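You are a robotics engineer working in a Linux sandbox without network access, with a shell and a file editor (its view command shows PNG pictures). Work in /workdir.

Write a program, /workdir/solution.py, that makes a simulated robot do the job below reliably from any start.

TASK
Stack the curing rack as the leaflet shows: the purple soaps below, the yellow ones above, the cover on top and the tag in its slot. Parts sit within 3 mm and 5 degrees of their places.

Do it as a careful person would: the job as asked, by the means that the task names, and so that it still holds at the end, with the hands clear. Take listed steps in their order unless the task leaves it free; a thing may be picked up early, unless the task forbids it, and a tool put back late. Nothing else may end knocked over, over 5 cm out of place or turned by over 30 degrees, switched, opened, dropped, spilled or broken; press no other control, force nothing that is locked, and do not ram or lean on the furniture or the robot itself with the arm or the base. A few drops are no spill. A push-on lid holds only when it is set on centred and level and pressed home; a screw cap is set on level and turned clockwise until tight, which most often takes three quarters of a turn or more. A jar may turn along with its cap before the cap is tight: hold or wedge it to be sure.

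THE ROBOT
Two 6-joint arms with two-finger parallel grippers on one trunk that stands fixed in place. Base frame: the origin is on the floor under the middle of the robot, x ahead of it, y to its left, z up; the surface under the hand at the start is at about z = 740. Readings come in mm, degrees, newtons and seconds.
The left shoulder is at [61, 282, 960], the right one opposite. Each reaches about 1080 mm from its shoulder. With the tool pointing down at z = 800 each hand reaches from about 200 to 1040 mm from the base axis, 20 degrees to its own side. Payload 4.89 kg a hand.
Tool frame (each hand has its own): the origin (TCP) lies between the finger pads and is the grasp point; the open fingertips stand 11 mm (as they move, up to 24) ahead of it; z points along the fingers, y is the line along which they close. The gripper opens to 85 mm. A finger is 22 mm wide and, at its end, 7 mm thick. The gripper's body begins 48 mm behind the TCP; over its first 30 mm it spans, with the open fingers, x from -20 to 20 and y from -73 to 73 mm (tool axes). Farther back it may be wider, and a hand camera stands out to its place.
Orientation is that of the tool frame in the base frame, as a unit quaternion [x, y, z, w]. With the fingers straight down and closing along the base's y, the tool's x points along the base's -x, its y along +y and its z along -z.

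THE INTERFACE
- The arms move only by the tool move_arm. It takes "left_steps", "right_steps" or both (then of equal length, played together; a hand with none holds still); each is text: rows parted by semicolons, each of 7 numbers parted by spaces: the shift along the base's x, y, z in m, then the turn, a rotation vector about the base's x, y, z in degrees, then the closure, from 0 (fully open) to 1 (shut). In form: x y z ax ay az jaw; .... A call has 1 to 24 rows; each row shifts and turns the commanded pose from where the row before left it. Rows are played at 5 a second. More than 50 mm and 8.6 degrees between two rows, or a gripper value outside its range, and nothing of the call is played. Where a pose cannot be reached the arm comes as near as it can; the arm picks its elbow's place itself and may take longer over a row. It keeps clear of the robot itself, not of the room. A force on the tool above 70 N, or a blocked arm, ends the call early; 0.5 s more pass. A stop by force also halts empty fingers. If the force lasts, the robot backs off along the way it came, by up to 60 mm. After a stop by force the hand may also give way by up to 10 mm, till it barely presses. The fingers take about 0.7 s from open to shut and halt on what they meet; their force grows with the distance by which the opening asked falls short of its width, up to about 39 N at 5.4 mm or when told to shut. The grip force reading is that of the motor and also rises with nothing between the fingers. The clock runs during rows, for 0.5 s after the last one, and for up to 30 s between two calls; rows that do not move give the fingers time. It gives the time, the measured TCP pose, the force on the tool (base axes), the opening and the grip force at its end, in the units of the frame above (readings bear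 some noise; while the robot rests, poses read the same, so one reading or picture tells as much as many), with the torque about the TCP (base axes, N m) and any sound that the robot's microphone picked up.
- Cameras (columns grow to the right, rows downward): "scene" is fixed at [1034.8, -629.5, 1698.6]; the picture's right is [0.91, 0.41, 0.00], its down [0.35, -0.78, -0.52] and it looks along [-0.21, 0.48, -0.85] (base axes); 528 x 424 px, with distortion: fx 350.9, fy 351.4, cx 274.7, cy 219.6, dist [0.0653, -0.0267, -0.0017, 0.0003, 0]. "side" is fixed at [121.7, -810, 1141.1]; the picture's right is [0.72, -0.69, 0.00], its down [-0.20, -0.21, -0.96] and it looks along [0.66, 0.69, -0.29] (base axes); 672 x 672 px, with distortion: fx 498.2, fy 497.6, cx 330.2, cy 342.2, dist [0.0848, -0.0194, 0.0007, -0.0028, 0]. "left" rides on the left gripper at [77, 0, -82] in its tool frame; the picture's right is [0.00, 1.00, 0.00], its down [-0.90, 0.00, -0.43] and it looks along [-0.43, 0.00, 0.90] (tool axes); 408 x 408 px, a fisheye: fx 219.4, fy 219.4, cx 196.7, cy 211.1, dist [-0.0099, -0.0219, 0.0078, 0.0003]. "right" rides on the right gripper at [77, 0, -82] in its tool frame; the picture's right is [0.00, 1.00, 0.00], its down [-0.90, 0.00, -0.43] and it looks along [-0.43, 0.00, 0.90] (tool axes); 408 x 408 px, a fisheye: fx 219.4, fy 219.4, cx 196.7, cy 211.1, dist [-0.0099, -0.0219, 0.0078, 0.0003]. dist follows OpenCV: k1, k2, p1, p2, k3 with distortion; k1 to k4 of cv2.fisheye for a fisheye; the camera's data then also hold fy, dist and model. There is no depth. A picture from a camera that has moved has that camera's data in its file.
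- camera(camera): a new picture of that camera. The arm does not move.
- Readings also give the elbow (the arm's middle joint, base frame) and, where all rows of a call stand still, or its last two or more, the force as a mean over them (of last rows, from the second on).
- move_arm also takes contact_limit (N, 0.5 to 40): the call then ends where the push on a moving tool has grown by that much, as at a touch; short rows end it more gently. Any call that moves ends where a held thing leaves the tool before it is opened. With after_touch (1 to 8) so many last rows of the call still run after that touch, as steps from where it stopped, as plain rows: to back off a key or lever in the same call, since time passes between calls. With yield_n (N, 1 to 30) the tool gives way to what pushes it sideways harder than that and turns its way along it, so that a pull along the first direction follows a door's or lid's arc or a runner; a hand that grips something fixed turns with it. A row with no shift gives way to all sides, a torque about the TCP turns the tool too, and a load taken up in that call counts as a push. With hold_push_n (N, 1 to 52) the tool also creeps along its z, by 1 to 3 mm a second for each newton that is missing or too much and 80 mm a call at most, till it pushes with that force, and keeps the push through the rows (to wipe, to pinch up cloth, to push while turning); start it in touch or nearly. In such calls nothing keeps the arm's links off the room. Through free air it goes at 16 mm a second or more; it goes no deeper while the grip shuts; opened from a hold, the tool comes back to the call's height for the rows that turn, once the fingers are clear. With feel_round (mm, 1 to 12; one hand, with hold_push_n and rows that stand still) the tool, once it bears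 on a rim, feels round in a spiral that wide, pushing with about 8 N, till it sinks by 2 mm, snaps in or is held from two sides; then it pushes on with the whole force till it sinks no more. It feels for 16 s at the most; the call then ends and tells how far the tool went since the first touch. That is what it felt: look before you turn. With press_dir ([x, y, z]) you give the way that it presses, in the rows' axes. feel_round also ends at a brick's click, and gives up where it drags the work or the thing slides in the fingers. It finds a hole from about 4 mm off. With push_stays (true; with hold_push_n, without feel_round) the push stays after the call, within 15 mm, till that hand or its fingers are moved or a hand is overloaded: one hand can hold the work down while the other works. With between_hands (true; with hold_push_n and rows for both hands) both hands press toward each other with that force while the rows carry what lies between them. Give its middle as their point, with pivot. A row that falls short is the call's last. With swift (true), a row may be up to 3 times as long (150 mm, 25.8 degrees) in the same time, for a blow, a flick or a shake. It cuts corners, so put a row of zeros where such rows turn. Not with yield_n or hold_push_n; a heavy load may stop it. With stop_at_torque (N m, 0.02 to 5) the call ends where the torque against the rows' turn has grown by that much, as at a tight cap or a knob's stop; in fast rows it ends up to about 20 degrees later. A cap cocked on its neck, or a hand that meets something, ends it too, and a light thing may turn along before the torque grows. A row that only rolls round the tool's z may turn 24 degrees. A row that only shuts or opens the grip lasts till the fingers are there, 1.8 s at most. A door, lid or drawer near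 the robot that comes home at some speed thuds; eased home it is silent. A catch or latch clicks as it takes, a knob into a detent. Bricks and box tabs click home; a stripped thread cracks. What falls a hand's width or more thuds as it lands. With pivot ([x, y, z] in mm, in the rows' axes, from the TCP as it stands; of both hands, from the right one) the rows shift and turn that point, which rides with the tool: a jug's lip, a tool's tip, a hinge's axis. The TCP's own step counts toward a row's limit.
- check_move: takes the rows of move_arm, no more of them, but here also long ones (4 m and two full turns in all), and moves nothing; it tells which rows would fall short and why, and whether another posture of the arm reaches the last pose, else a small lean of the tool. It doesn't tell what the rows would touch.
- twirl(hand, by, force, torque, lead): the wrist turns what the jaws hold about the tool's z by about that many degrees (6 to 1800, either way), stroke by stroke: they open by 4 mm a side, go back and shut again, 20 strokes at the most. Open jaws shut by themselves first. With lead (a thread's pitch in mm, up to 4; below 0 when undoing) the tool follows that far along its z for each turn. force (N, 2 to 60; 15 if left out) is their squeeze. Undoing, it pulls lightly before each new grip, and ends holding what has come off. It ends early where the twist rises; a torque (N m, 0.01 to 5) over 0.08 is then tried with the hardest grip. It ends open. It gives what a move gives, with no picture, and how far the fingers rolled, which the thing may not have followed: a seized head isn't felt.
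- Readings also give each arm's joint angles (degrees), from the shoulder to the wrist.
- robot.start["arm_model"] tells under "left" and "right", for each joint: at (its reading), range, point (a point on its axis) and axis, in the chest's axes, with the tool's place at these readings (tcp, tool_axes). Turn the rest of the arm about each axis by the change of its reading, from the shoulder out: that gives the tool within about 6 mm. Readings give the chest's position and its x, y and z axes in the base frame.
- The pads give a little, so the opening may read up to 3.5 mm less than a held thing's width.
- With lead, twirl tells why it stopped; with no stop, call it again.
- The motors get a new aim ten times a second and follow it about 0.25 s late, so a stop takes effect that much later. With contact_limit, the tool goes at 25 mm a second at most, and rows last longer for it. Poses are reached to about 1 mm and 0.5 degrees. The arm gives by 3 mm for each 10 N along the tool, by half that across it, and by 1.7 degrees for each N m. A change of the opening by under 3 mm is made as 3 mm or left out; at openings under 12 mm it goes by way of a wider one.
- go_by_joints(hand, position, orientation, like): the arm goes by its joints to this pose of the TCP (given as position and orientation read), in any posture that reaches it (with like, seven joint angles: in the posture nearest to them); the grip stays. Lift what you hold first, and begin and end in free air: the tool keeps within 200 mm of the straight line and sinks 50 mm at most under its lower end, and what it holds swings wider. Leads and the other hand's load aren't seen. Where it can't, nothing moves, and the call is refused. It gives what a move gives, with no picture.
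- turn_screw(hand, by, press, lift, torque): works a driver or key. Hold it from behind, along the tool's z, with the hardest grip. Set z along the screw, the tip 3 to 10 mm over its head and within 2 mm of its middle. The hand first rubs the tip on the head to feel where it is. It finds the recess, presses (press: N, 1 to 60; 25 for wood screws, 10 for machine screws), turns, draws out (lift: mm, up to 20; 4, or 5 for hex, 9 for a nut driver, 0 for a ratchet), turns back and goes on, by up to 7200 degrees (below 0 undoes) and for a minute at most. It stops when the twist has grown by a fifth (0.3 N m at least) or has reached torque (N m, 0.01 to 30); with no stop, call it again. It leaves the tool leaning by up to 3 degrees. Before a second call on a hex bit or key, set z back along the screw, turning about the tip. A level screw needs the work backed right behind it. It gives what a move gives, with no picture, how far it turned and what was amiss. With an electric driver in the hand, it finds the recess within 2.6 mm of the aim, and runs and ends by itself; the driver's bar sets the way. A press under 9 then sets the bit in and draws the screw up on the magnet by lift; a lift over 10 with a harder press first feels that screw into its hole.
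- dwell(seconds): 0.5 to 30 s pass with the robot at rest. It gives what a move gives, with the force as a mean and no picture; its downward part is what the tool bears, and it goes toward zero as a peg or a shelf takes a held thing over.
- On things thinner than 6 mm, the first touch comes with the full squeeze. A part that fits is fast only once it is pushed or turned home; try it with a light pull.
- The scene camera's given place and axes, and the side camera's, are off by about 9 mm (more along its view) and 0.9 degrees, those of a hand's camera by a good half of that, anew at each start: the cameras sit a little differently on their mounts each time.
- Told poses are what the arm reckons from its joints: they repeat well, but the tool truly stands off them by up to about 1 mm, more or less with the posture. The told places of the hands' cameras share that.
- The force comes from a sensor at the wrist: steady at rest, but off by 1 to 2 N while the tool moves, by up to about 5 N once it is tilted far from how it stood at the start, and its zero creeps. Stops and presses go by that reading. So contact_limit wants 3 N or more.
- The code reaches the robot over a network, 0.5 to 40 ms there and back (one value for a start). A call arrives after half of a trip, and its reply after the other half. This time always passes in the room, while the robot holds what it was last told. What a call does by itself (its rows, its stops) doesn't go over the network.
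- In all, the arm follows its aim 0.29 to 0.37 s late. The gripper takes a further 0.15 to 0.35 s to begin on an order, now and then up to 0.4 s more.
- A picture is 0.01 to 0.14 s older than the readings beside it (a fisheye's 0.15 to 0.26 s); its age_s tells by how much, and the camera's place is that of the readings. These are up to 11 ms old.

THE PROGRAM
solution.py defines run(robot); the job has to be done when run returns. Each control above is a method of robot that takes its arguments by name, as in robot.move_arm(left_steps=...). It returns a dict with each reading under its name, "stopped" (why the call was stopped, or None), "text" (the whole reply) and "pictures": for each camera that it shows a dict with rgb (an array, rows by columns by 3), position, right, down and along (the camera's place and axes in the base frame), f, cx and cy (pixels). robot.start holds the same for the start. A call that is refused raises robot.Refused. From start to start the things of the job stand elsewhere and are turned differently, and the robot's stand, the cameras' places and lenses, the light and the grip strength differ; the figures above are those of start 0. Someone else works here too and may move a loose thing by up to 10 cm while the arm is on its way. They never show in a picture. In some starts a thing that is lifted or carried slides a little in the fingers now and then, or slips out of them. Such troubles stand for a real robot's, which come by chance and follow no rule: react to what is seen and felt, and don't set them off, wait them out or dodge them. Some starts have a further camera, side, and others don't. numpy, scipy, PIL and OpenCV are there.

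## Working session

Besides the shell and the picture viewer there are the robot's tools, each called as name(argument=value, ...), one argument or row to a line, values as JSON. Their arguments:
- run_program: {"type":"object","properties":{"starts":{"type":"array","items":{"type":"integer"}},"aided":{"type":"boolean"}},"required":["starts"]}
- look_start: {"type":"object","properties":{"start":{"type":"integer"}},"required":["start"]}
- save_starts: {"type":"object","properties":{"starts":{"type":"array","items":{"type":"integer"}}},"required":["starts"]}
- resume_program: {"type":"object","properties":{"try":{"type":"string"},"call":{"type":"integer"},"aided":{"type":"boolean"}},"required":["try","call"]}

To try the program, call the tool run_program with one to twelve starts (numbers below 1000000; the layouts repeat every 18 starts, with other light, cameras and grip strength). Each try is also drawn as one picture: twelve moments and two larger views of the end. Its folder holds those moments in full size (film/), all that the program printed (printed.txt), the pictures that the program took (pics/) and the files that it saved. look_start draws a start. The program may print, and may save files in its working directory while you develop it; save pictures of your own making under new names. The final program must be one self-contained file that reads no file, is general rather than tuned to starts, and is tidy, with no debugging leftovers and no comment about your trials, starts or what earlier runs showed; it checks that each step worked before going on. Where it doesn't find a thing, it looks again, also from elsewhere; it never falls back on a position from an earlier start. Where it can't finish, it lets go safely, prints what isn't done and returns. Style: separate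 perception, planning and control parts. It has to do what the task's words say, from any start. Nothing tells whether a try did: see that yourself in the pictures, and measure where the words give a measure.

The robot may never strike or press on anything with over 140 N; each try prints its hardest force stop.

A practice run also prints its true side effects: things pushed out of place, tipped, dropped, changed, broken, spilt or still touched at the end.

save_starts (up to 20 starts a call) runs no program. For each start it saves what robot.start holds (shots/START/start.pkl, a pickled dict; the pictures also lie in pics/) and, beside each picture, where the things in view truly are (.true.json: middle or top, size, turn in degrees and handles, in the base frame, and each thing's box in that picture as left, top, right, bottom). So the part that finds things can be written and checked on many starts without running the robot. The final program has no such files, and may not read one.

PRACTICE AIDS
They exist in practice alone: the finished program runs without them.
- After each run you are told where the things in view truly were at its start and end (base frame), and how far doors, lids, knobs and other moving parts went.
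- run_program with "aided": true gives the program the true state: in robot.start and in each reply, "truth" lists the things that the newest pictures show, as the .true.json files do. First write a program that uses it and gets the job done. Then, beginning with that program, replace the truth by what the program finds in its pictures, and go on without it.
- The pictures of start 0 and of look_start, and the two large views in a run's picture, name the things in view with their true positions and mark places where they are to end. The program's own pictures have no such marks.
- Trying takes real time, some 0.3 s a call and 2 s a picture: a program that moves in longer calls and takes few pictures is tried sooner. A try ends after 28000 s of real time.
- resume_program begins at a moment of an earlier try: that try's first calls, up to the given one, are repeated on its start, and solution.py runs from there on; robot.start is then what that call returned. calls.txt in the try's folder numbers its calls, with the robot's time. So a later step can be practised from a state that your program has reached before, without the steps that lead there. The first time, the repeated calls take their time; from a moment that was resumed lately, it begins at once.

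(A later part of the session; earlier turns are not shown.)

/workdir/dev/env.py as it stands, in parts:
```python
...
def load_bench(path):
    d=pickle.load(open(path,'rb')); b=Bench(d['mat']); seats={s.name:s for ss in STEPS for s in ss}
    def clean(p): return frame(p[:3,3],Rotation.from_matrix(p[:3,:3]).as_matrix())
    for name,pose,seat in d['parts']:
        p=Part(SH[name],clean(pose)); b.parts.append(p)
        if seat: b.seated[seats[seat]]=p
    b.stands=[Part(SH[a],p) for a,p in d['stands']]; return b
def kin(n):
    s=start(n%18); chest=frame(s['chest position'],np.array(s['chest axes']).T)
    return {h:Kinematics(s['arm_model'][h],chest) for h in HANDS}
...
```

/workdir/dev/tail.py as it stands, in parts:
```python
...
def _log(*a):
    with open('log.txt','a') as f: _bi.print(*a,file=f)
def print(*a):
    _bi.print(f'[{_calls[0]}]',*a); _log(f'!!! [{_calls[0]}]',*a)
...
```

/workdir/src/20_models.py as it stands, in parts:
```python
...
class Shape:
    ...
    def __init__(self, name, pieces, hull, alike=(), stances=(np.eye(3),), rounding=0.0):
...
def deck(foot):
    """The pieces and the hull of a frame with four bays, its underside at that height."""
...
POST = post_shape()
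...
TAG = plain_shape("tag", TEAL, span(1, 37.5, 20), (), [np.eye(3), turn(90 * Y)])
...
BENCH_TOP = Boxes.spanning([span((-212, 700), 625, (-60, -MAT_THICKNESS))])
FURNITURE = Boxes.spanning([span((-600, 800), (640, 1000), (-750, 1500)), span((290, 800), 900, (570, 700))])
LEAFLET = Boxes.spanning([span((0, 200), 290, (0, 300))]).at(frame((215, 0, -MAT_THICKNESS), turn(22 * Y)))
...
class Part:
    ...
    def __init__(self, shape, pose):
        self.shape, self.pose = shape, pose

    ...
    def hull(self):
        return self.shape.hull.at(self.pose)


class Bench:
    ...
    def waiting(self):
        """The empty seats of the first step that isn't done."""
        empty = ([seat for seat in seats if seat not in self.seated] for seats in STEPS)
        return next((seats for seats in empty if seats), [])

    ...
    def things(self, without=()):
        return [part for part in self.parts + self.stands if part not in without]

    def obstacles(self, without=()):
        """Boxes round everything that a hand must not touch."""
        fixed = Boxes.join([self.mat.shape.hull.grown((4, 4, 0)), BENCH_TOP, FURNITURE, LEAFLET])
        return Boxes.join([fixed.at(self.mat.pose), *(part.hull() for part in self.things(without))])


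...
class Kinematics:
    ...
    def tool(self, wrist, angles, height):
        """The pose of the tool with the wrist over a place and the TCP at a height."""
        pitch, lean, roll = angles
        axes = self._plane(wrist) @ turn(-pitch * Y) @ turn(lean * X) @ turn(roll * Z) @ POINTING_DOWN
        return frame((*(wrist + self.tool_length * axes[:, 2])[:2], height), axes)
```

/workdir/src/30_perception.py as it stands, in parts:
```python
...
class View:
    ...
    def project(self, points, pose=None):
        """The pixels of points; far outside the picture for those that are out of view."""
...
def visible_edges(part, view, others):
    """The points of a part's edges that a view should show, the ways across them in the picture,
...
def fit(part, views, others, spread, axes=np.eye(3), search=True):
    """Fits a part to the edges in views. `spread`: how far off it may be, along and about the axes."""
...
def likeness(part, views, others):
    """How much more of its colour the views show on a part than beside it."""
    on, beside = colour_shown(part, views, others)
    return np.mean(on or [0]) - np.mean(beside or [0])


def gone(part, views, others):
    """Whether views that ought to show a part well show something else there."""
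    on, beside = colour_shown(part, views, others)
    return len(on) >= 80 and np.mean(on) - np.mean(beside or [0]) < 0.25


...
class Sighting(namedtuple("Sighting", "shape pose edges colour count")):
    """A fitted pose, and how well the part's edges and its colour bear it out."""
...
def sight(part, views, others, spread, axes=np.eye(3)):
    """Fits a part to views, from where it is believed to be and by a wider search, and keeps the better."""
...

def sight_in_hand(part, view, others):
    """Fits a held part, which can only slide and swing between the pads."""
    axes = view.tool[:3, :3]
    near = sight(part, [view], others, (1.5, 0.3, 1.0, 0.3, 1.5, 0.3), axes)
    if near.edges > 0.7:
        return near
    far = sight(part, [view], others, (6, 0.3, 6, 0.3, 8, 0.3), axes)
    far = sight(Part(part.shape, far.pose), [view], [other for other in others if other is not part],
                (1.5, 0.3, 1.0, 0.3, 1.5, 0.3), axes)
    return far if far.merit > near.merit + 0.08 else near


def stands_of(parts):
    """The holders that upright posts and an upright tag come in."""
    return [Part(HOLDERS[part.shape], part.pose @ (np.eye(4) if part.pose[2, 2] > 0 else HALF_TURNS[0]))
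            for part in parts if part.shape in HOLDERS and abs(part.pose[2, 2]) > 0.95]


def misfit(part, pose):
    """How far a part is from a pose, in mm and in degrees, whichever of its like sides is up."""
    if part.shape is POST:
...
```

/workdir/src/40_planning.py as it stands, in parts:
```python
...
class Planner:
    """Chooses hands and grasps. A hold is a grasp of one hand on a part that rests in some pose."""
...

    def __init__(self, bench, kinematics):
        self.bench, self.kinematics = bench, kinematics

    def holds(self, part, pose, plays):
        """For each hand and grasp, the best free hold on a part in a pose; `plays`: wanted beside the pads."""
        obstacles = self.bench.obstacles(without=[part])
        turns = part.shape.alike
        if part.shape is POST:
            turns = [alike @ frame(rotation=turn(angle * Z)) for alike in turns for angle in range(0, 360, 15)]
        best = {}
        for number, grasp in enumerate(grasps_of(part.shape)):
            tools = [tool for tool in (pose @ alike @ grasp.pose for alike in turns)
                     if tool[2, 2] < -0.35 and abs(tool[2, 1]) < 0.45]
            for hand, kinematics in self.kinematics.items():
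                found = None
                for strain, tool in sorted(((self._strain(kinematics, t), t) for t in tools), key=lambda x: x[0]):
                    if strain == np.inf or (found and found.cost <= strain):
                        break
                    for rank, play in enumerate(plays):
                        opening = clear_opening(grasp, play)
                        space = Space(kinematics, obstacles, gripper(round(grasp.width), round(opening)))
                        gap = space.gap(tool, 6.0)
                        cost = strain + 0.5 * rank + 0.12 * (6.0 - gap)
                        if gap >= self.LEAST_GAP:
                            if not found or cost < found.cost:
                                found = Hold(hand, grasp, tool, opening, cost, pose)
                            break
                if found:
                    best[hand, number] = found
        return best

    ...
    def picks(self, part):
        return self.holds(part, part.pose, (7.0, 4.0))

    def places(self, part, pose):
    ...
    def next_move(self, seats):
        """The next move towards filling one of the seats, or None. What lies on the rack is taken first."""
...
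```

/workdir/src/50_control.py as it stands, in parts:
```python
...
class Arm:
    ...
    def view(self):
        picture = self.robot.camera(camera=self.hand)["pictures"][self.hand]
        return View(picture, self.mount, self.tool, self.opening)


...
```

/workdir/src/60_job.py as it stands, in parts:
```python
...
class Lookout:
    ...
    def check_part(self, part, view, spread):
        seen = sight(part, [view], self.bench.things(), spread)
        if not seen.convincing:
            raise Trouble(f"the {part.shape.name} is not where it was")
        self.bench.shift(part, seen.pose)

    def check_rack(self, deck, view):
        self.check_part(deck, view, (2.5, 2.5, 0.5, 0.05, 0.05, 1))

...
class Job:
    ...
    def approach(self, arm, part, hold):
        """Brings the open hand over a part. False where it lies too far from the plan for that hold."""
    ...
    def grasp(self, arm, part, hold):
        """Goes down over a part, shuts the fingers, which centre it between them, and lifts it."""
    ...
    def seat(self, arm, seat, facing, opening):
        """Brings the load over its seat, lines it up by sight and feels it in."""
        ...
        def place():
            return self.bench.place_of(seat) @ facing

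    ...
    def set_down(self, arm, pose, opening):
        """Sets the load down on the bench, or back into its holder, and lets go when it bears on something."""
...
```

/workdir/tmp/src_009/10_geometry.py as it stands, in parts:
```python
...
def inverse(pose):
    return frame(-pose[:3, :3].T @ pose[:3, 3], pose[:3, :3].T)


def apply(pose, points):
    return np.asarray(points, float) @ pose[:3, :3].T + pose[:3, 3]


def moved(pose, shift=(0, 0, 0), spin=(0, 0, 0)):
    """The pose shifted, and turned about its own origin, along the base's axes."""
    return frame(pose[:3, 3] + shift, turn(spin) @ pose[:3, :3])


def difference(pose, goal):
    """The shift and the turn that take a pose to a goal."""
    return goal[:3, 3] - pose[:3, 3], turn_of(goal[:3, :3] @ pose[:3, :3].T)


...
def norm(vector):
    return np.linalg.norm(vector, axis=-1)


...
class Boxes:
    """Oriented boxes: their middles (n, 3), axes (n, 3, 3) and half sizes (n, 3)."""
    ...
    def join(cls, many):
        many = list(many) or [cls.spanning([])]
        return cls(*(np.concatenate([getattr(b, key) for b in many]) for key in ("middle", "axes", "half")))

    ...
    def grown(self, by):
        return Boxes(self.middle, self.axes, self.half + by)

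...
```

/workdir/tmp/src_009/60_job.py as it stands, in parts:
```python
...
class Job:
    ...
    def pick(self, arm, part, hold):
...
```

```bash
cd /workdir && cat src/60_job.py && cat dev/tail.py dev/build.sh dev/env.py
```

```text
# ======================================================================================
# Control: looking round, taking and placing, and the job as a whole
# ======================================================================================

def locate_mat(robot, arms):
    """The mat's pose from the first pictures, else from new ones with the hands tilted this way and that."""
    pictures = robot.start["pictures"]
    views = [View(picture, arms[name].mount, arms[name].tool) if name in HANDS else View(picture, Mount())
             for name, picture in pictures.items()]
    for spin in (25 * X, -25 * X, -25 * Y, 25 * Y):
        pose = find_mat(views)
        if pose is not None:
            return pose
        for arm in arms.values():
            home = arm.aim
            arm.slide(moved(home, spin=spin))
            views.append(arm.view())
            arm.slide(home)
    return find_mat(views)


class Lookout:
    """Takes the pictures that keep the belief about the bench true."""

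    def __init__(self, crew):
        self.crew, self.bench = crew, crew.bench
        self.rounds = itertools.count()
        self.doubted = []

    def survey(self):
        """Views of the whole bench; each time they are taken from other places than the time before."""
        crew, mat, views = self.crew, self.bench.mat.pose, []
        height = max([290] + [part.top - mat[2, 3] + 170 for part in self.bench.parts])
        ys, rows = [((400, 240, 80, -80, -240, -400), ((-230, -90), (40, 60))),
                    ((460, 320, 160, 10, -160, -320, -480), ((-130, -130), (110, 160)))][next(self.rounds) % 2]
        stations = [((x, y, height), (aim, 0.95 * y, 0)) for n, y in enumerate(ys) for x, aim in rows[::(-1) ** n]]
        for arm in crew.arms.values():
            mine = [(apply(mat, eye), apply(mat, target)) for eye, target in stations
                    if crew.nearer(apply(mat, (0, eye[1], 0))) is arm]
            if mine:
                crew.park(crew.other(arm))
            views += filter(None, (crew.look(arm, eye, target) for eye, target in mine))
        return views

    def calibrate(self, arm, base, views):
        """Looks at the base with the hand turned this way and that, to learn how its camera sits."""
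        self.crew.park(self.crew.other(arm))
        more = []
        for twist in (-120, -75, -30, 15, 60, 105):
            eye = base.position + turn(twist * Z) @ (-70 if twist % 2 else -20, 0, 230)
            more += filter(None, [self.crew.look(arm, eye, base.position, twists=(twist, twist - 20, twist + 20))])
        own = nearest_views(base, more + [view for view in views if view.mount is arm.mount], 10)
        arm.mount.calibrated = len(own) > 4 and calibrate(arm.mount, Part(BASE, base.pose), own) > 0.6
        return more

    def get_acquainted(self):
        """Calibrates the hands' cameras and finds the kit; it looks again while anything is lacking."""
        bench = self.bench
        for _ in range(3):
            views = self.survey()
            used = [arm for arm in self.crew.arms.values() if any(view.mount is arm.mount for view in views)]
            raw = [arm for arm in used if not arm.mount.calibrated]
            if raw:
                bench.parts, bench.stands = [], []
                for pose in proposals(BASE, volume_over(bench, views))[:1]:
                    for arm in raw:
                        views += self.calibrate(arm, Part(BASE, pose), views)
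                follow_mat(bench, views)
            take_stock(bench, views)
            if not bench.lacking() and all(arm.mount.calibrated for arm in used):
                return

    def look_round(self):
        """Finds everything anew; it looks a second time, from elsewhere, if anything is lacking."""
        for _ in range(2):
            take_stock(self.bench, self.survey())
            if not self.bench.lacking():
                return

    def check_part(self, part, view, spread):
        seen = sight(part, [view], self.bench.things(), spread)
        if not seen.convincing:
            raise Trouble(f"the {part.shape.name} is not where it was")
        self.bench.shift(part, seen.pose)

    def check_rack(self, deck, view):
        self.check_part(deck, view, (2.5, 2.5, 0.5, 0.05, 0.05, 1))

    def check_surroundings(self, view, without):
        """Makes sure that no loose thing near the hand has been moved."""
        for part in self.bench.loose():
            near = norm((part.position - view.tool[:3, 3])[:2]) < 220
            if near and part not in self.doubted + [without] and gone(part, [view], self.bench.things()):
                self.doubted.append(part)
                raise Trouble(f"a {part.shape.name} nearby has been moved")

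    def check_load(self, arm, view):
        """Measures how the part lies in the hand. The tag shows only its edge there, and is left to the touch."""
        part = arm.load
        if part.shape is not TAG:
            seen = sight_in_hand(part, view, self.bench.things())
            if seen.colour < 0.2:
                raise Trouble(f"the {part.shape.name} can't be made out in the hand")
            part.pose = seen.pose
            arm.carry(part)

    def check_seated(self, part, arm):
        """Makes sure that a part which has been let go sits where it should."""
        view = arm.view()
        seen = sight(part, [view], self.bench.things(), (2, 2, 2, 2, 2, 2))
        distance, angle = misfit(part, seen.pose)
        if seen.convincing and (distance > 3.0 or angle > 4.5):
            part.pose = seen.pose
            raise Trouble(f"the {part.shape.name} sits {distance:.1f} mm and {angle:.1f} degrees off its place")
        if not seen.convincing and seen.colour < 0.5:
            raise Trouble(f"the {part.shape.name} did not stay in its place")


class Job:
    """Takes the parts and sets them in their places, and recovers from what goes wrong."""

    TOUCH = 6.0
    SEATED_HEIGHT = 3.2
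    PATIENCE = 6

    def __init__(self, arms, bench):
        self.arms, self.bench = arms, bench
        self.crew = Crew(arms, bench)
        self.lookout = Lookout(self.crew)
        self.origin = None

    def approach(self, arm, part, hold):
        """Brings the open hand over a part. False where it lies too far from the plan for that hold."""
        crew, planned = self.crew, part.pose
        if arm.opening < FULL_OPENING - 3:
            arm.set_opening(FULL_OPENING)
        crew.travel(arm, crew.space(arm).hover(hold.tool, max(part.top + 45, self.bench.safe_height())))
        view = arm.view()
        self.lookout.check_part(part, view, (4, 4, 0.5, 0.3, 0.3, 5))
        self.lookout.check_surroundings(view, part)
        if max(misfit(part, planned)) > 4:
            return False
        if hold.opening < arm.opening - 3:
            arm.set_opening(hold.opening)
        crew.travel(arm, clear_of(part, part.pose @ inverse(planned) @ hold.tool, 8))
        self.lookout.check_part(part, arm.view(), (2, 2, 0.5, 0.3, 0.3, 2))
        return max(misfit(part, planned)) <= 5

    def grasp(self, arm, part, hold):
        """Goes down over a part, shuts the fingers, which centre it between them, and lifts it."""
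        nominal = inverse(hold.tool) @ hold.pose
        self.crew.slide(arm, part.pose @ inverse(nominal), step=4, limit=self.TOUCH + 2)
        shift, spin = difference(nominal, inverse(arm.tool) @ part.pose)
        arm.set_opening(0)
        width = arm.opening
        if arm.shut or not -3.5 < width - hold.grasp.width < 2.5:
            arm.set_opening(hold.opening)
            raise Trouble(f"the fingers closed to {width} mm on the {part.shape.name}")
        arm.load, arm.grip = part, moved(nominal, shift * (1, 0, 1), spin * (0, 1, 0))
        self.origin = hold._replace(pose=arm.tool @ arm.grip)
        self.crew.slide(arm, moved(arm.aim, 30 * lifting_way(arm.aim)), step=5)

    def lower(self, arm, pose, depth, offsets):
        """Lowers the load till it touches, at each offset from a pose in turn. True once it has gone in."""
        for offset in offsets:
            above = arm.holding_at(pose, offset + (depth + 3) * Z)
            self.crew.slide(arm, above, step=3, limit=self.TOUCH + 2)
            arm.trim(above)
            arm.slide(moved(arm.aim, -(depth + 6) * Z), step=1.5, limit=self.TOUCH)
            height = arm.load.position[2] - pose[2, 3]
            if height < self.SEATED_HEIGHT:
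                return True
            self.crew.slide(arm, moved(arm.aim, (depth + 3 - height) * Z), step=3)
        return False

    def release(self, arm, pose, opening):
        part = arm.load
        arm.carry(None)
        arm.set_opening(opening)
        part.pose = pose
        self.crew.slide(arm, clear_of(part, arm.aim, 20), step=6)

    def seat(self, arm, seat, facing, opening):
        """Brings the load over its seat, lines it up by sight and feels it in."""
        crew, lookout, part, deck = self.crew, self.lookout, arm.load, self.bench.deck_of(seat)

        def place():
            return self.bench.place_of(seat) @ facing

        def look(first=False):
            view = arm.view()
            lookout.check_load(arm, view)
            if first or part.shape is not COVER:
                lookout.check_rack(deck, view)

        aside = -150 * deck.pose[:3, 0] if part.shape in DECKS else np.zeros(3)
        rack_top = max(member.top for member in self.bench.rack())
        crew.travel(arm, crew.space(arm).hover(arm.holding_at(place(), aside), rack_top + 20))
        look(first=True)
        crew.travel(arm, arm.holding_at(place(), (seat.depth + 18) * Z))
        for offsets in probes(part.shape, place()):
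            crew.slide(arm, arm.holding_at(place(), (seat.depth + 6) * Z), step=4, limit=self.TOUCH + 2)
            look()
            if self.lower(arm, place(), seat.depth, offsets):
                break
        else:
            raise Trouble(f"the {part.shape.name} does not go in")
        self.release(arm, place(), opening)
        lookout.check_seated(part, arm)
        self.bench.seated[seat] = part

    def set_down(self, arm, pose, opening):
        """Sets the load down on the bench, or back into its holder, and lets go when it bears on something."""
        part = arm.load
        holder = any(norm(stand.position - pose[:3, 3]) < 10 for stand in self.bench.stands)
        depth = HOLDER_DEPTH if holder else 0.0
        self.crew.travel(arm, arm.holding_at(pose, (depth + 30) * Z))
        with contextlib.suppress(Trouble):
            self.lookout.check_load(arm, arm.view())
            for offsets in probes(part.shape, pose)[1:] if holder else []:
                if self.lower(arm, pose, depth, offsets):
                    break
        if arm.load.position[2] - pose[2, 3] >= self.SEATED_HEIGHT:
            arm.slide(arm.holding_at(pose, 12 * Z), step=4, limit=self.TOUCH)
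            arm.slide(arm.holding_at(pose, -12 * Z), step=1.5, limit=self.TOUCH)
        self.release(arm, pose, opening)

    def step(self):
        """Makes one move towards filling the seats that are next."""
        seats = self.bench.waiting()
        usable = {hand: arm.kinematics for hand, arm in self.arms.items() if arm.mount.calibrated}
        move = Planner(self.bench, usable).next_move(seats) if self.bench.all(BASE) else None
        if move is None:
            raise Trouble(f"no {seats[0].shape.name} can be brought to its place")
        arm = self.arms[move.pick.hand]
        self.crew.park(self.crew.other(arm))
        if self.approach(arm, move.part, move.pick):
            self.grasp(arm, move.part, move.pick)
            facing = inverse(move.place.pose) @ move.place.tool @ inverse(move.pick.tool) @ move.pick.pose
            if move.seat:
                self.seat(arm, move.seat, facing, move.place.opening)
            else:
                self.set_down(arm, move.place.pose @ facing, move.place.opening)

    def free_hands(self):
        """Puts back what a hand still holds, and lifts the hands clear."""
        for arm in self.arms.values():
            if arm.load is not None and not arm.shut:
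                with contextlib.suppress(Trouble):
                    self.crew.withdraw(arm)
                    self.set_down(arm, self.origin.pose, self.origin.opening)
            if arm.load is not None and not arm.shut:
                with contextlib.suppress(Trouble):
                    arm.slide(moved(arm.aim, (BENCH_HEIGHT - arm.aim[2, 3]) * Z), step=3, limit=self.TOUCH)
                    self.release(arm, arm.load.pose, self.origin.opening)
            if arm.load is not None:
                self.bench.forget(arm.load)
                arm.carry(None)
            self.crew.withdraw(arm)
            if arm.opening < FULL_OPENING - 3:
                arm.set_opening(FULL_OPENING)

    def work(self):
        """Fills seat after seat, till all are filled or too many moves in a row have brought no progress."""
        prepare, most, futile = self.lookout.get_acquainted, 0, 0
        while self.bench.waiting() and futile < self.PATIENCE:
            try:
                if prepare:
                    prepare()
                    prepare = None
                self.step()
                futile += 0.25
            except Trouble as trouble:
                print(f"Trouble: {trouble}.")
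                futile += 1
                self.free_hands()
                prepare = prepare or self.lookout.look_round
            if len(self.bench.seated) > most:
                most, futile = len(self.bench.seated), 0
                self.lookout.doubted = []


def run(robot):
    arms = {hand: Arm(robot, hand) for hand in HANDS}
    empty = [seat for seats in STEPS for seat in seats]
    try:
        mat = locate_mat(robot, arms)
        if mat is None:
            raise Trouble("the mat with the kit is not in sight")
        job = Job(arms, Bench(mat))
        try:
            job.work()
        finally:
            empty = [seat for seat in empty if seat not in job.bench.seated]
        for arm in arms.values():
            job.crew.park(arm)
    except Trouble as trouble:
        print(f"Trouble: {trouble}.")
    print("Not done: " + ", ".join(seat.name for seat in empty) + "." if empty else "The rack is stacked.")


# ---- dev logging ----
import pickle as _pk, time as _tm, sys as _sys, traceback as _tb, builtins as _bi
np.set_printoptions(suppress=True,precision=2,linewidth=200)
_n=[len(__import__('glob').glob('v*.pkl'))]; _calls=[0]; _t0=_tm.time(); _deep=[0]
def _log(*a):
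    with open('log.txt','a') as f: _bi.print(*a,file=f)
def print(*a):
    _bi.print(f'[{_calls[0]}]',*a); _log(f'!!! [{_calls[0]}]',*a)
def _v(self):
    picture = self.robot.camera(camera=self.hand)["pictures"][self.hand]; _calls[0]+=1
    _pk.dump(dict(picture=picture,hand=self.hand,tool=self.tool,opening=self.opening,mount=self.mount.error.copy(),clock=self.readings['clock']),open(f'v{_n[0]:03d}.pkl','wb'))
    v=View(picture, self.mount, self.tool, self.opening); v.n=_n[0]; _n[0]+=1
    return v
Arm.view=_v
_sight=sight; _k=[0]
def sight(part,views,others,spread,axes=np.eye(3)):
    r=_sight(part,views,others,spread,axes); d=difference(part.pose,r.pose)
    if len(views)==1 and not _deep[0]:
        view=views[0]
        _log(f'     v{view.n} {part.shape.name}: e{r.edges:.2f} c{r.colour:.2f} n{r.count}',axes.T@d[0],axes.T@d[1])
        _pk.dump(dict(part=(part.shape.name,part.pose,r.pose),things=[(p.shape.name,p.pose) for p in others if p is not part],spread=spread,axes=axes),open(f's{view.n:03d}_{part.shape.name.split()[0]}.pkl','wb'))
    return r
_gone=gone
def gone(part,views,others):
    on,b=colour_shown(part,views,others); l=np.mean(on or [0])-np.mean(b or [0])
    if len(on)>=80 and l<0.5: _log(f'     gone? v{views[0].n} {part.shape.name} {part.position.round()} n{len(on)} l{l:.2f}')
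    return _gone(part,views,others)
def _dump(bench,name):
    inv={id(p):s.name for s,p in bench.seated.items()}
    _pk.dump(dict(mat=bench.mat.pose,parts=[(p.shape.name,p.pose,inv.get(id(p))) for p in bench.parts],stands=[(p.shape.name,p.pose) for p in bench.stands]),open(name,'wb'))
_ts=take_stock
def take_stock(bench,views):
    before={id(p):(p,p.pose) for p in bench.parts}; _dump(bench,f'b{views[0].n:03d}_before.pkl')
    _deep[0]+=1; _ts(bench,views); _deep[0]-=1
    _dump(bench,f'b{views[0].n:03d}_after.pkl')
    _log(f'stock [{_calls[0]}] v{views[0].n}-{views[-1].n} lacking',{s.name:c for s,c in bench.lacking().items()},'stands',len(bench.stands))
    if before:
        for p,pose in before.values():
            if p not in bench.parts: _log('   lost',p.shape.name,pose[:3,3].round())
            elif norm(p.position-pose[:3,3])>3: _log('   shifted',p.shape.name,pose[:3,3].round(),(p.position-pose[:3,3]).round(1))
        for p in bench.parts:
            if id(p) not in before: _log('   new',p.shape.name,p.position.round(),p.pose[2,:3])
_cal=calibrate
def calibrate(mount,part,views):
    r=_cal(mount,part,views); _log('calibrated',round(r,2),len(views),mount.error); return r
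_nm=Planner.next_move
def _next(self,seats):
    t=_tm.process_time(); _dump(self.bench,f'p{_n[0]:03d}.pkl'); m=_nm(self,seats)
    if m: _log(f'move [{_calls[0]}] t{_tm.time()-_t0:.0f}',m.part.shape.name,m.part.position.round(),m.seat and m.seat.name,m.pick.hand,m.pick.grasp.width,m.pick.tool[:3,2],m.place.tool[:3,2],f'cpu{_tm.process_time()-t:.0f}')
    return m
Planner.next_move=_next
_lower=Job.lower
def _lo(self,arm,pose,depth,offsets):
    for o in offsets:
        _h[0]=None; r=_lower(self,arm,pose,depth,[o]); _log('   lower',o.round(1),r,'at',None if _h[0] is None else _h[0][0]-pose[:3,3],_h[0] and _h[0][1],'w',arm.opening)
        if r: return True
    return False
Job.lower=_lo
_h=[None]; _slide=Arm.slide
def _sl(self,goal,step=12.0,limit=None):
    r=_slide(self,goal,step,limit)
    if step==1.5 and self.load is not None: _h[0]=(self.load.position.copy(),self.reading('ft_force'))
    return r
Arm.slide=_sl
_run=run
def run(robot):
    class R:
        start=robot.start; Refused=robot.Refused
        def camera(s,**k): return robot.camera(**k)
        def move_arm(s,**k):
            r=robot.move_arm(**k); _calls[0]+=1
            if r['stopped'] and not ('contact_limit' in k and 'touch' in r['stopped']+'' ): _log(f'   stop [{_calls[0]}]',r['stopped'][:200])
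            for key in r:
                if 'sound' in key and r[key]: _log(f'   sound [{_calls[0]}]',r[key])
            return r
    try: _run(R())
    except Exception: print(_tb.format_exc())
    _log('end',_calls[0],round(_tm.time()-_t0))
#!/bin/bash
cd /workdir; cat src/*.py > solution.py; [ "$1" = final ] || cat dev/tail.py >> solution.py; python3 -c "import ast;ast.parse(open('solution.py').read())"; wc -l solution.py
import sys,time,glob,pickle,json
sys.path.insert(0,'dev')
for f in sorted(glob.glob('src/*.py')): exec(compile(open(f).read(),f,'exec'))
import geo0 as g
np.set_printoptions(suppress=True,precision=2,linewidth=170)
def start(n): return pickle.load(open(f'shots/{n}/start.pkl','rb'))
def truth(n):
    out={}
    for f in glob.glob(f'shots/{n}/pics/*.true.json'):
        for t in json.load(open(f))['things']: out[(t['name'],tuple(t['centre']))]=t
    return list(out.values())
def toolpose(s,h): return frame(s[h+'_position'],Rotation.from_quat(s[h+'_orientation']).as_matrix())
def start_views(s):
    out={}
    for c,p in s['pictures'].items():
        v=View(p,Mount(),toolpose(s,c) if c in HANDS else None); v.rgb=p['rgb']; out[c]=v
    return out
def kit_frame(n):
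    T=truth(n); P=np.array([t['centre'] for t in T if t['name']=='rack post'])
    d=np.linalg.svd(P[:,:2]-P[:,:2].mean(0))[2][0]; d=d*np.sign(d[1]); yaw=heading(d)-90
    b=[t for t in T if 'base' in t['name']][0]['centre']
    R=turn(yaw*Z); L=(P-b)@R; y0=L[:,1].max()-260 if np.sum(L[:,1]>0)==4 else L[:,1].min()+260
    return frame(np.array([b[0],b[1],749])+R@[L[:,0].mean()+124,y0,0],R)
def load_views(run,mounts=None,which=None):
    mounts=mounts or {h:Mount() for h in HANDS}; out=[]
    for f in sorted(glob.glob(f'runs/{run}/v*.pkl')):
        n=int(f[-7:-4])
        if which is not None and n not in which: continue
        d=pickle.load(open(f,'rb')); v=View(d['picture'],mounts[d['hand']],d['tool'],d['opening']); v.rgb=d['picture']['rgb']; v.hand=d['hand']; v.n=n; v.d=d; out.append(v)
    return out,mounts
def draw(v,parts,others=None,scale=2,gain=1.5,crop=None):
    im=cv2.resize(np.clip(v.rgb[...,::-1]*gain,0,255).astype(np.uint8),None,fx=scale,fy=scale,interpolation=cv2.INTER_CUBIC)
    for p in parts:
        loc=visible_edges(p,v,others if others is not None else parts)[0]
        for u in v.project(apply(p.pose,loc)): cv2.circle(im,tuple(np.rint((u+.5)*scale-.5).astype(int)),0,(0,255,0),-1)
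    if crop is not None:
        c=(v.project(crop[0][None])[0]*scale).astype(int); r=crop[1]*scale; im=cv2.copyMakeBorder(im,r,r,r,r,0)[c[1]:c[1]+2*r,c[0]:c[0]+2*r]
    return im
def compare(n,parts):
    errs=[]
    for t in truth(n%18):
        sh={'curing rack base':BASE,'rack post':POST,'fresh lavender soap':PURPLE_SOAP,'fresh lemongrass soap':YELLOW_SOAP}.get(t['name'])
        if sh is None: continue
        c=[p for p in parts if p.shape is sh]
        if not c: errs.append((sh.name,None)); continue
        mid=lambda p: apply(p.pose,(-1,0,17)) if sh is BASE else p.position
        p=min(c,key=lambda p:norm(mid(p)-t['centre'])); errs.append((sh.name,mid(p)-t['centre']))
    return errs
def found(n):
    d=pickle.load(open(f'tmp/found{n}.pkl','rb')); M={h:Mount() for h in HANDS}
    for h in HANDS: M[h].error=d['mounts'][h]
    S={s.name:s for s in KIT}
    return d['mat'],[Part(S[a],p) for a,p in d['parts']],M
SH={s.name:s for s in (*KIT,TAG_HOLDER,POST_HOLDER)}
def load_sight(run,n,name):
    V,M=load_views(run,which=[n]); v=V[0]; v.mount.error=v.d['mount']
    d=pickle.load(open(glob.glob(f'runs/{run}/s{n:03d}_{name}*.pkl')[0],'rb'))
    return v,Part(SH[d['part'][0]],d['part'][1]),Part(SH[d['part'][0]],d['part'][2]),[Part(SH[a],p) for a,p in d['things']],d
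def load_bench(path):
    d=pickle.load(open(path,'rb')); b=Bench(d['mat']); seats={s.name:s for ss in STEPS for s in ss}
    def clean(p): return frame(p[:3,3],Rotation.from_matrix(p[:3,:3]).as_matrix())
    for name,pose,seat in d['parts']:
        p=Part(SH[name],clean(pose)); b.parts.append(p)
        if seat: b.seated[seats[seat]]=p
    b.stands=[Part(SH[a],p) for a,p in d['stands']]; return b
def kin(n):
    s=start(n%18); chest=frame(s['chest position'],np.array(s['chest axes']).T)
    return {h:Kinematics(s['arm_model'][h],chest) for h in HANDS}
def views_of(run,a,b):
    V,M=load_views(run,which=range(a,b+1))
    for v in V: v.mount.error=v.d['mount']
    return V
```

```bash
cd /workdir && cat dev/fake.py; echo ------; cat dev/t10.py; echo ------; cat dev/inhand.py; ls dev tmp | head -100; nproc; ls runs
```

```text
exec(open('dev/env.py').read())
class Fake:
    """kinematic stand-in: follows rows exactly"""
    def __init__(s,n):
        s.start=start(n); s.r={k:v for k,v in s.start.items()}; s.T={h:toolpose(s.start,h) for h in HANDS}; s.calls=0; s.rows=0
    def move_arm(s,**k):
        s.calls+=1
        for h in HANDS:
            for row in (k.get(h+'_steps') or '').split(';'):
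                if not row: continue
                v=np.array(row.split(),float); assert norm(v[:3])<=.05 and norm(v[3:6])<=8.6,v; s.rows+=1
                s.T[h]=moved(s.T[h],v[:3]*1000,v[3:6]); s.r[h+'_grip_width']=85.3-85.3*v[6]
            s.r[h+'_position']=s.T[h][:3,3]; s.r[h+'_orientation']=Rotation.from_matrix(s.T[h][:3,:3]).as_quat()
        return dict(s.r)
    def camera(s,camera):
        T=s.T[camera]; print('  pic',camera,T[:3,3].round(),T[:3,2],s.rows); return s.start
if __name__=='__main__':
    for n in map(int,sys.argv[1:]):
        t=time.time(); f=Fake(n); run(f); print(n,f.calls,f.rows,time.time()-t)
------
exec(open('dev/env.py').read())
for sh in KIT: t=time.time(); print(sh.name,len(grasps_of(sh)),round(time.time()-t,1),end='; ')
print()
for n in map(int,sys.argv[1:]):
    mat,parts,M=found(n); b=Bench(kit_frame(n)@frame((10,0,0))); b.parts=parts
    for p in parts: p.pose=laid_flat(p,b.mat)
    b.stands=stands_of(parts); s=start(n); chest=frame(s['chest position'],np.array(s['chest axes']).T)
    K={h:Kinematics(s['arm_model'][h],chest) for h in (HANDS if n!=2 else ('left',))}
    tilt=lambda T: round(np.degrees(np.arccos(min(1,-T[2,2]))))
    out=[]; t=time.time()
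    for seats in STEPS:
        for _ in range(12):
            w=[x for x in seats if x not in b.seated]
            if not w: break
            m=Planner(b,K).next_move(w)
            if m is None: out.append('NONE '+seats[0].name); break
            out.append(f"{m.part.shape.name[:3]}{'' if m.seat else '>stage'} {m.pick.hand[0]} w{m.pick.grasp.width:.0f} {tilt(m.pick.tool)}/{tilt(m.place.tool)} o{m.pick.opening:.0f} c{m.pick.cost+m.place.cost:.1f}")
            m.part.pose=m.place.tool@inverse(m.pick.tool)@m.part.pose
            if m.seat: b.seated[m.seat]=m.part
    print(n,round(time.time()-t),' | '.join(out))
------
exec(open('dev/env.py').read())
import re
def cases(runs):
    """(run,n,view,nominal part,others) for every in-hand view"""
    out=[]
    for run in runs:
        lines=open(f'runs/{run}/log.txt').read().split('\n'); blocks=[]
        for l in lines:
            if l.startswith('move'): blocks.append([])
            elif l.startswith('!!!'): blocks.append([])
            elif blocks and l.startswith('     v'): blocks[-1].append(l)
        for b in blocks:
            if not b: continue
            name=b[0].split(':')[0].split(None,1)[1]; per={}
            for l in b:
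                if l.split(':')[0].split(None,1)[1]==name: per.setdefault(int(l.split()[0][1:]),[]).append(l)
            grip=None
            for n,ls in sorted(per.items()):
                v,p0,p1,oth,d=load_sight(run,n,name.split()[0])
                if np.allclose(d['axes'],np.eye(3)): continue
                if grip is None:
                    pose=p0.pose
                    if len(ls)==3:
                        a,b_=[np.array(x.split(),float) for x in re.findall(r'\[([^\]]*)\]',ls[1])]
                        pose=moved(pose,-d['axes']@a,-d['axes']@b_)
                    grip=inverse(v.tool)@pose
                out.append((run,n,v,Part(p0.shape,v.tool@grip),[o for o in oth if norm(o.position-p0.position)>8 or o.shape is not p0.shape]))
    return out
def px(v,a,b):
    pts=a.shape.hull.corners(); return norm(v.project(apply(a.pose,pts))-v.project(apply(b,pts))).max()
if __name__=='__main__':
    for run,n,v,p,oth in cases(['010_start4','010_start19','010_start21']):
        ax=v.tool[:3,:3]
        pose,share,cnt=fit(p,[v],oth,(0.6,1.0,0.6,0.4,0.3,0.4),ax,False); d=difference(p.pose,pose)
        far=sight(p,[v],oth,(5,1.0,5,0.4,6,0.4),ax); e=difference(p.pose,far.pose)
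        print(run[9:],n,p.shape.name[:4],cnt,f'{share:.2f}',(ax.T@d[0]).round(1),f'| {far.edges:.2f}',(ax.T@e[0]).round(1),round((ax.T@e[1])[1],1),'px',round(px(v,Part(p.shape,pose),far.pose),1))
dev:
build.sh
dims.py
e1.py
e2.py
e3.py
env.py
fake.py
geo0.py
inhand.py
mont.py
show.py
t1.py
t10.py
t11.py
t12.py
t13.py
t2.py
t3.py
t4.py
t5.py
t6.py
t7.py
t8.py
t9.py
tail.py
vs.py
xlib.py

tmp:
a.png
b.png
found0.pkl
found1.pkl
found11.pkl
found13.pkl
found2.pkl
found4.pkl
m0.png
m1.png
m14r.npy
o1
o2
src_009
2
002_start14
003_start14
004_start14
005_start14
006_start14
007_start0
007_start1
007_start11
007_start13
007_start2
007_start4
008_start11
008_start4
009_start11
009_start4
010_start11
010_start19
010_start21
010_start4
011_start21
012_start21
013_start21
014_start21
015_start21
016_start21
017_start21
018_start21
```

```bash
cd /workdir && python3 - <<'EOF'
import re
def sub(path, old, new, count=1):
    s=open(path).read(); assert s.count(old)>=1, (path, old[:60]); open(path,'w').write(s.replace(old,new,count))
P='src/30_perception.py'
sub(P,"return len(on) >= 80 and np.mean(on) - np.mean(beside or [0]) < 0.25",
      "return len(on) >= 80 and np.mean(on) - np.mean(beside or [0]) < (0.05 if part.shape is TAG else 0.25)")
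s=open(P).read()
a=s.index("def sight_in_hand"); b=s.index("def stands_of")
s=s[:a]+'''def sight_in_hand(part, view, others):
    """Fits a held part, which can only slide and swing between the pads.

    One view tells little of small slides, so the part is taken to lie as believed unless it clearly doesn't.
    """
    axes, others = view.tool[:3, :3], [other for other in others if other is not part]
    _, share, count = fit(part, [view], others, (0.6, 1.0, 0.6, 0.4, 0.3, 0.4), axes, search=False)
    still = Sighting(part.shape, part.pose, share, likeness(part, [view], others), count)
    if still.edges > 0.78:
        return still
    slid = sight(part, [view], others, (5, 1.0, 5, 0.4, 1.0 if part.shape is POST else 6, 0.4), axes)
    corners = part.shape.hull.corners()
    stride = norm(view.project(apply(slid.pose, corners)) - view.project(apply(part.pose, corners))).max()
    if slid.edges < max(0.6, still.edges + 0.22) or stride < 2.5:
        return still
    shift, spin = (axes.T @ change for change in difference(part.pose, slid.pose))
    return slid._replace(pose=moved(part.pose, axes @ (shift * (1, 0, 1)), axes @ (spin * (0, 1, 0))))


'''+s[b:]
open(P,'w').write(s)

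M='src/20_models.py'
sub(M,'''    def obstacles(self, without=()):
        """Boxes round everything that a hand must not touch."""
        fixed = Boxes.join([self.mat.shape.hull.grown((4, 4, 0)), BENCH_TOP, FURNITURE, LEAFLET])''',
'''    def obstacles(self, without=(), berth=0.0):
        """Boxes round everything that a hand must not touch; the shelves get so much more berth."""
        fixed = Boxes.join([self.mat.shape.hull.grown((4, 4, 0)), BENCH_TOP, FURNITURE.grown(berth), LEAFLET])''')
L='src/40_planning.py'
sub(L,'''    def __init__(self, bench, kinematics):
        self.bench, self.kinematics = bench, kinematics
''','''    def __init__(self, bench, kinematics, failed=()):
        self.bench, self.kinematics, self.failed = bench, kinematics, failed
''')
sub(L,"obstacles = self.bench.obstacles(without=[part])\n        turns","obstacles = self.bench.obstacles(without=[part], berth=15.0)\n        turns")
sub(L,'''        return self.holds(part, part.pose, (7.0, 4.0))
''','''        """The holds on a part where it rests; those like the ones that have failed cost more."""
        def penalty(hold):
            alike = [old for old in self.failed if old.hand == hold.hand and norm((old.pose - hold.pose)[:3, 3]) < 10]
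            return sum(1.0 if old.grasp is hold.grasp else 0.3 for old in alike)

        return {key: hold._replace(cost=hold.cost + penalty(hold))
                for key, hold in self.holds(part, part.pose, (7.0, 4.0)).items()}
''')
J='src/60_job.py'
sub(J,'''    def check_rack(self, deck, view):
        self.check_part(deck, view, (2.5, 2.5, 0.5, 0.05, 0.05, 1))
''','''    def check_rack(self, deck, view):
        """Measures where the rack stands, if the view shows enough of its top deck."""
        if len(visible_edges(deck, view, self.bench.things())[0]) > 90:
            self.check_part(deck, view, (2.5, 2.5, 0.5, 0.05, 0.05, 1))
''')
sub(J,"        self.origin = None\n","        self.origin, self.tried = None, []\n")
sub(J,"Planner(self.bench, usable).next_move","Planner(self.bench, usable, self.tried).next_move")
sub(J,'''        if self.approach(arm, move.part, move.pick):
            self.grasp(arm, move.part, move.pick)
            facing = inverse(move.place.pose) @ move.place.tool @ inverse(move.pick.tool) @ move.pick.pose
            if move.seat:
                self.seat(arm, move.seat, facing, move.place.opening)
            else:
                self.set_down(arm, move.place.pose @ facing, move.place.opening)
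''','''        self.tried.append(move.pick)
        if self.approach(arm, move.part, move.pick):
            self.grasp(arm, move.part, move.pick)
            facing = inverse(move.place.pose) @ move.place.tool @ inverse(move.pick.tool) @ move.pick.pose
            if move.seat:
                self.seat(arm, move.seat, facing, move.place.opening)
            else:
                self.set_down(arm, move.place.pose @ facing, move.place.opening)
        self.tried.pop()
''')
sub(J,"                self.lookout.doubted = []\n","                self.lookout.doubted, self.tried = [], []\n")
T='dev/tail.py'
sub(T,'''            if r['stopped'] and not ('contact_limit' in k and 'touch' in r['stopped']+'' ): _log(f'   stop [{_calls[0]}]',r['stopped'][:200])
            for key in r:
                if 'sound' in key and r[key]: _log(f'   sound [{_calls[0]}]',r[key])
''','''            if r['stopped'] and 'as much as was asked' not in r['stopped']: _log(f'   stop [{_calls[0]}]',r['stopped'][:200])
            for line in r['text'].split('\\n'):
                if 'heard' in line: _log(f'   sound [{_calls[0]}]',line[line.index('heard'):][:120])
''')
sub(T,"_gone=gone\n",'''_sih=sight_in_hand
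def sight_in_hand(part,view,others):
    r=_sih(part,view,others); d=difference(part.pose,r.pose); axes=view.tool[:3,:3]
    _log(f'     v{view.n} hand {part.shape.name}: e{r.edges:.2f} c{r.colour:.2f} n{r.count}','' if r.pose is part.pose else f'SLID {axes.T@d[0]} {axes.T@d[1]}')
    _pk.dump(dict(part=(part.shape.name,part.pose,r.pose),things=[(p.shape.name,p.pose) for p in others if p is not part],axes=axes),open(f's{view.n:03d}_hand.pkl','wb'))
    return r
_gone=gone
''')
EOF
ls runs/010_start11/p*.pkl runs/010_start4/p*.pkl | head -50; grep -c . runs/010_start11/log.txt
cat > dev/plan_all.py <<'EOF'
exec(open('dev/env.py').read())
def whole(b,K,verbose=True):
    tilt=lambda T: round(np.degrees(np.arccos(min(1,-T[2,2]))))
    out=[]; t=time.time()
    for _ in range(45):
        w=b.waiting()
        if not w: break
        m=Planner(b,K).next_move(w)
        if m is None: out.append('NONE '+w[0].name); break
        out.append(f"{m.part.shape.name[:3]}{'' if m.seat else '>stage'} {m.pick.hand[0]} w{m.pick.grasp.width:.0f} {tilt(m.pick.tool)}/{tilt(m.place.tool)} c{m.pick.cost+m.place.cost:.1f}")
        m.part.pose=m.place.tool@inverse(m.pick.tool)@m.part.pose
        if m.seat: b.seated[m.seat]=m.part
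    print(round(time.time()-t),' | '.join(out))
if __name__=='__main__':
    for run in sys.argv[1:]:
        b=load_bench(sorted(glob.glob(f'runs/{run}/p[0-9]*.pkl'))[0]); whole(b,kin(int(run.split('start')[1])))
EOF
timeout 570 python3 dev/plan_all.py 010_start11
```

```text
runs/010_start11/p024.pkl
runs/010_start11/p030.pkl
runs/010_start11/p044.pkl
runs/010_start11/p056.pkl
runs/010_start11/p070.pkl
runs/010_start11/p082.pkl
runs/010_start11/p096.pkl
runs/010_start4/p050.pkl
runs/010_start4/p056.pkl
runs/010_start4/p061.pkl
runs/010_start4/p066.pkl
runs/010_start4/p071.pkl
runs/010_start4/p074.pkl
runs/010_start4/p079.pkl
runs/010_start4/p084.pkl
runs/010_start4/p089.pkl
runs/010_start4/p094.pkl
runs/010_start4/p099.pkl
runs/010_start4/p104.pkl
runs/010_start4/p109.pkl
41
35 tag r w2 0/0 c0.3 | pur l w80 45/45 c2.0 | pur l w80 35/55 c3.1 | pur>stage l w58 0/0 c0.2 | pur l w80 45/45 c2.3 | pur>stage l w80 0/0 c0.4 | pur l w80 55/35 c2.9 | pos r w20 0/0 c0.0 | pos l w20 0/0 c0.1 | pos r w20 15/15 c0.3 | pos l w20 15/15 c0.3 | tra l w26 26/30 c0.9 | yel r w26 15/15 c0.2 | yel r w80 55/45 c2.3 | yel r w80 55/35 c2.1 | yel>stage r w80 44/45 c2.0 | yel r w26 25/25 c1.4 | pos r w20 0/0 c0.1 | pos l w20 0/0 c0.1 | pos l w20 15/15 c0.2 | pos r w20 15/15 c0.6 | cov r w18 45/45 c3.0
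```

```bash
cd /workdir && dev/build.sh
```

```text
1920 solution.py
```

run_program(
  starts=[22,29],
)

```text
start 22: the program ran to its end; ended at 1466 s after 621 calls; force stops 0; side effects: none; picture: runs/019_start22/film.png
truly, at the start (base frame, mm): curing rack base middle [738.0, -21.0, 766.0], turned -82.0 degrees; fresh lavender soap middle [594.0, 353.0, 762.0], turned 177.0 degrees; rack post middle [630.0, 80.0, 795.0], turned -90.0 degrees; fresh lavender soap middle [718.0, 225.0, 778.0], turned -92.0 degrees; rack post middle [630.0, 135.0, 795.0], turned -90.0 degrees; fresh lavender soap middle [718.0, 285.0, 778.0], turned -89.0 degrees; rack post middle [630.0, 190.0, 795.0], turned -90.0 degrees; fresh lavender soap middle [718.0, 345.0, 778.0], turned -93.0 degrees; rack post middle [630.0, 245.0, 795.0], turned -90.0 degrees; fresh lemongrass soap middle [718.0, -195.0, 778.0], turned -87.0 degrees; rack post middle [630.0, -110.0, 795.0], turned -90.0 degrees; fresh lemongrass soap middle [719.0, -242.0, 762.0], turned 170.0 degrees; rack post middle [630.0, -165.0, 795.0], turned -90.0 degrees; fresh lemongrass soap middle [718.0, -315.0, 778.0], turned -89.0 degrees; rack post middle [630.0, -220.0, 795.0], turned -90.0 degrees; fresh lemongrass soap middle [667.0, -407.0, 762.0], turned -72.0 degrees
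truly, at the end (base frame, mm): curing rack base middle [738.0, -21.0, 766.0], turned -82.0 degrees; fresh lavender soap middle [749.0, -92.0, 800.0], turned 98.0 degrees; rack post middle [669.0, 87.0, 818.0], turned -97.0 degrees; fresh lavender soap middle [728.0, 50.0, 800.0], turned -81.0 degrees; rack post middle [775.0, 103.0, 818.0], turned -67.0 degrees; fresh lavender soap middle [742.0, -46.0, 800.0], turned -81.0 degrees; rack post middle [668.0, 86.0, 912.0], turned -112.0 degrees; fresh lavender soap middle [735.0, 2.0, 800.0], turned -82.0 degrees; rack post middle [775.0, 102.0, 912.0], turned -96.0 degrees; fresh lemongrass soap middle [741.0, -46.0, 894.0], turned -82.0 degrees; rack post middle [809.0, -131.0, 818.0], turned -97.0 degrees; fresh lemongrass soap middle [735.0, 2.0, 894.0], turned -82.0 degrees; rack post middle [702.0, -146.0, 818.0], turned -96.0 degrees; fresh lemongrass soap middle [748.0, -94.0, 894.0], turned -82.0 degrees; rack post middle [702.0, -147.0, 912.0], turned -112.0 degrees; fresh lemongrass soap middle [728.0, 49.0, 894.0], turned -82.0 degrees
[444] Trouble: the yellow soap does not go in.
[621] The rack is stacked.

start 29: the program ran to its end; ended at 1285 s after 529 calls; force stops 0; side effects: none; picture: runs/019_start29/film.png
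truly, at the start (base frame, mm): curing rack base middle [854.0, 35.0, 766.0], turned -90.0 degrees; fresh lavender soap middle [797.0, 241.0, 762.0], turned 178.0 degrees; rack post middle [730.0, 130.0, 795.0], turned -90.0 degrees; fresh lavender soap middle [705.0, 394.0, 762.0], turned 163.0 degrees; rack post middle [730.0, 185.0, 795.0], turned -90.0 degrees; fresh lavender soap middle [805.0, 363.0, 762.0], turned 178.0 degrees; rack post middle [730.0, 240.0, 795.0], turned -90.0 degrees; fresh lavender soap middle [820.0, 461.0, 762.0], turned 104.0 degrees; rack post middle [730.0, 295.0, 795.0], turned -90.0 degrees; fresh lemongrass soap middle [706.0, -316.0, 762.0], turned 173.0 degrees; rack post middle [730.0, -60.0, 795.0], turned -90.0 degrees; fresh lemongrass soap middle [754.0, -384.0, 762.0], turned -92.0 degrees; rack post middle [730.0, -115.0, 795.0], turned -90.0 degrees; fresh lemongrass soap middle [818.0, -265.0, 778.0], turned -89.0 degrees; rack post middle [730.0, -170.0, 795.0], turned -90.0 degrees; fresh lemongrass soap middle [685.0, -73.0, 761.0], turned -180.0 degrees
truly, at the end (base frame, mm): curing rack base middle [854.0, 35.0, 766.0], turned -90.0 degrees; fresh lavender soap middle [856.0, 59.0, 800.0], turned 91.0 degrees; rack post middle [801.0, 153.0, 818.0], turned -76.0 degrees; fresh lavender soap middle [856.0, -37.0, 800.0], turned 91.0 degrees; rack post middle [909.0, 153.0, 818.0], turned -121.0 degrees; fresh lavender soap middle [856.0, 12.0, 800.0], turned 90.0 degrees; rack post middle [802.0, 153.0, 912.0], turned -76.0 degrees; fresh lavender soap middle [855.0, 108.0, 800.0], turned 90.0 degrees; rack post middle [909.0, 154.0, 912.0], turned -115.0 degrees; fresh lemongrass soap middle [855.0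, 108.0, 894.0], turned -90.0 degrees; rack post middle [802.0, -83.0, 818.0], turned -106.0 degrees; fresh lemongrass soap middle [857.0, 10.0, 894.0], turned -90.0 degrees; rack post middle [910.0, -83.0, 818.0], turned -62.0 degrees; fresh lemongrass soap middle [856.0, -37.0, 894.0], turned -90.0 degrees; rack post middle [802.0, -83.0, 912.0], turned -106.0 degrees; fresh lemongrass soap middle [856.0, 59.0, 894.0], turned -89.0 degrees
[529] The rack is stacked.
```

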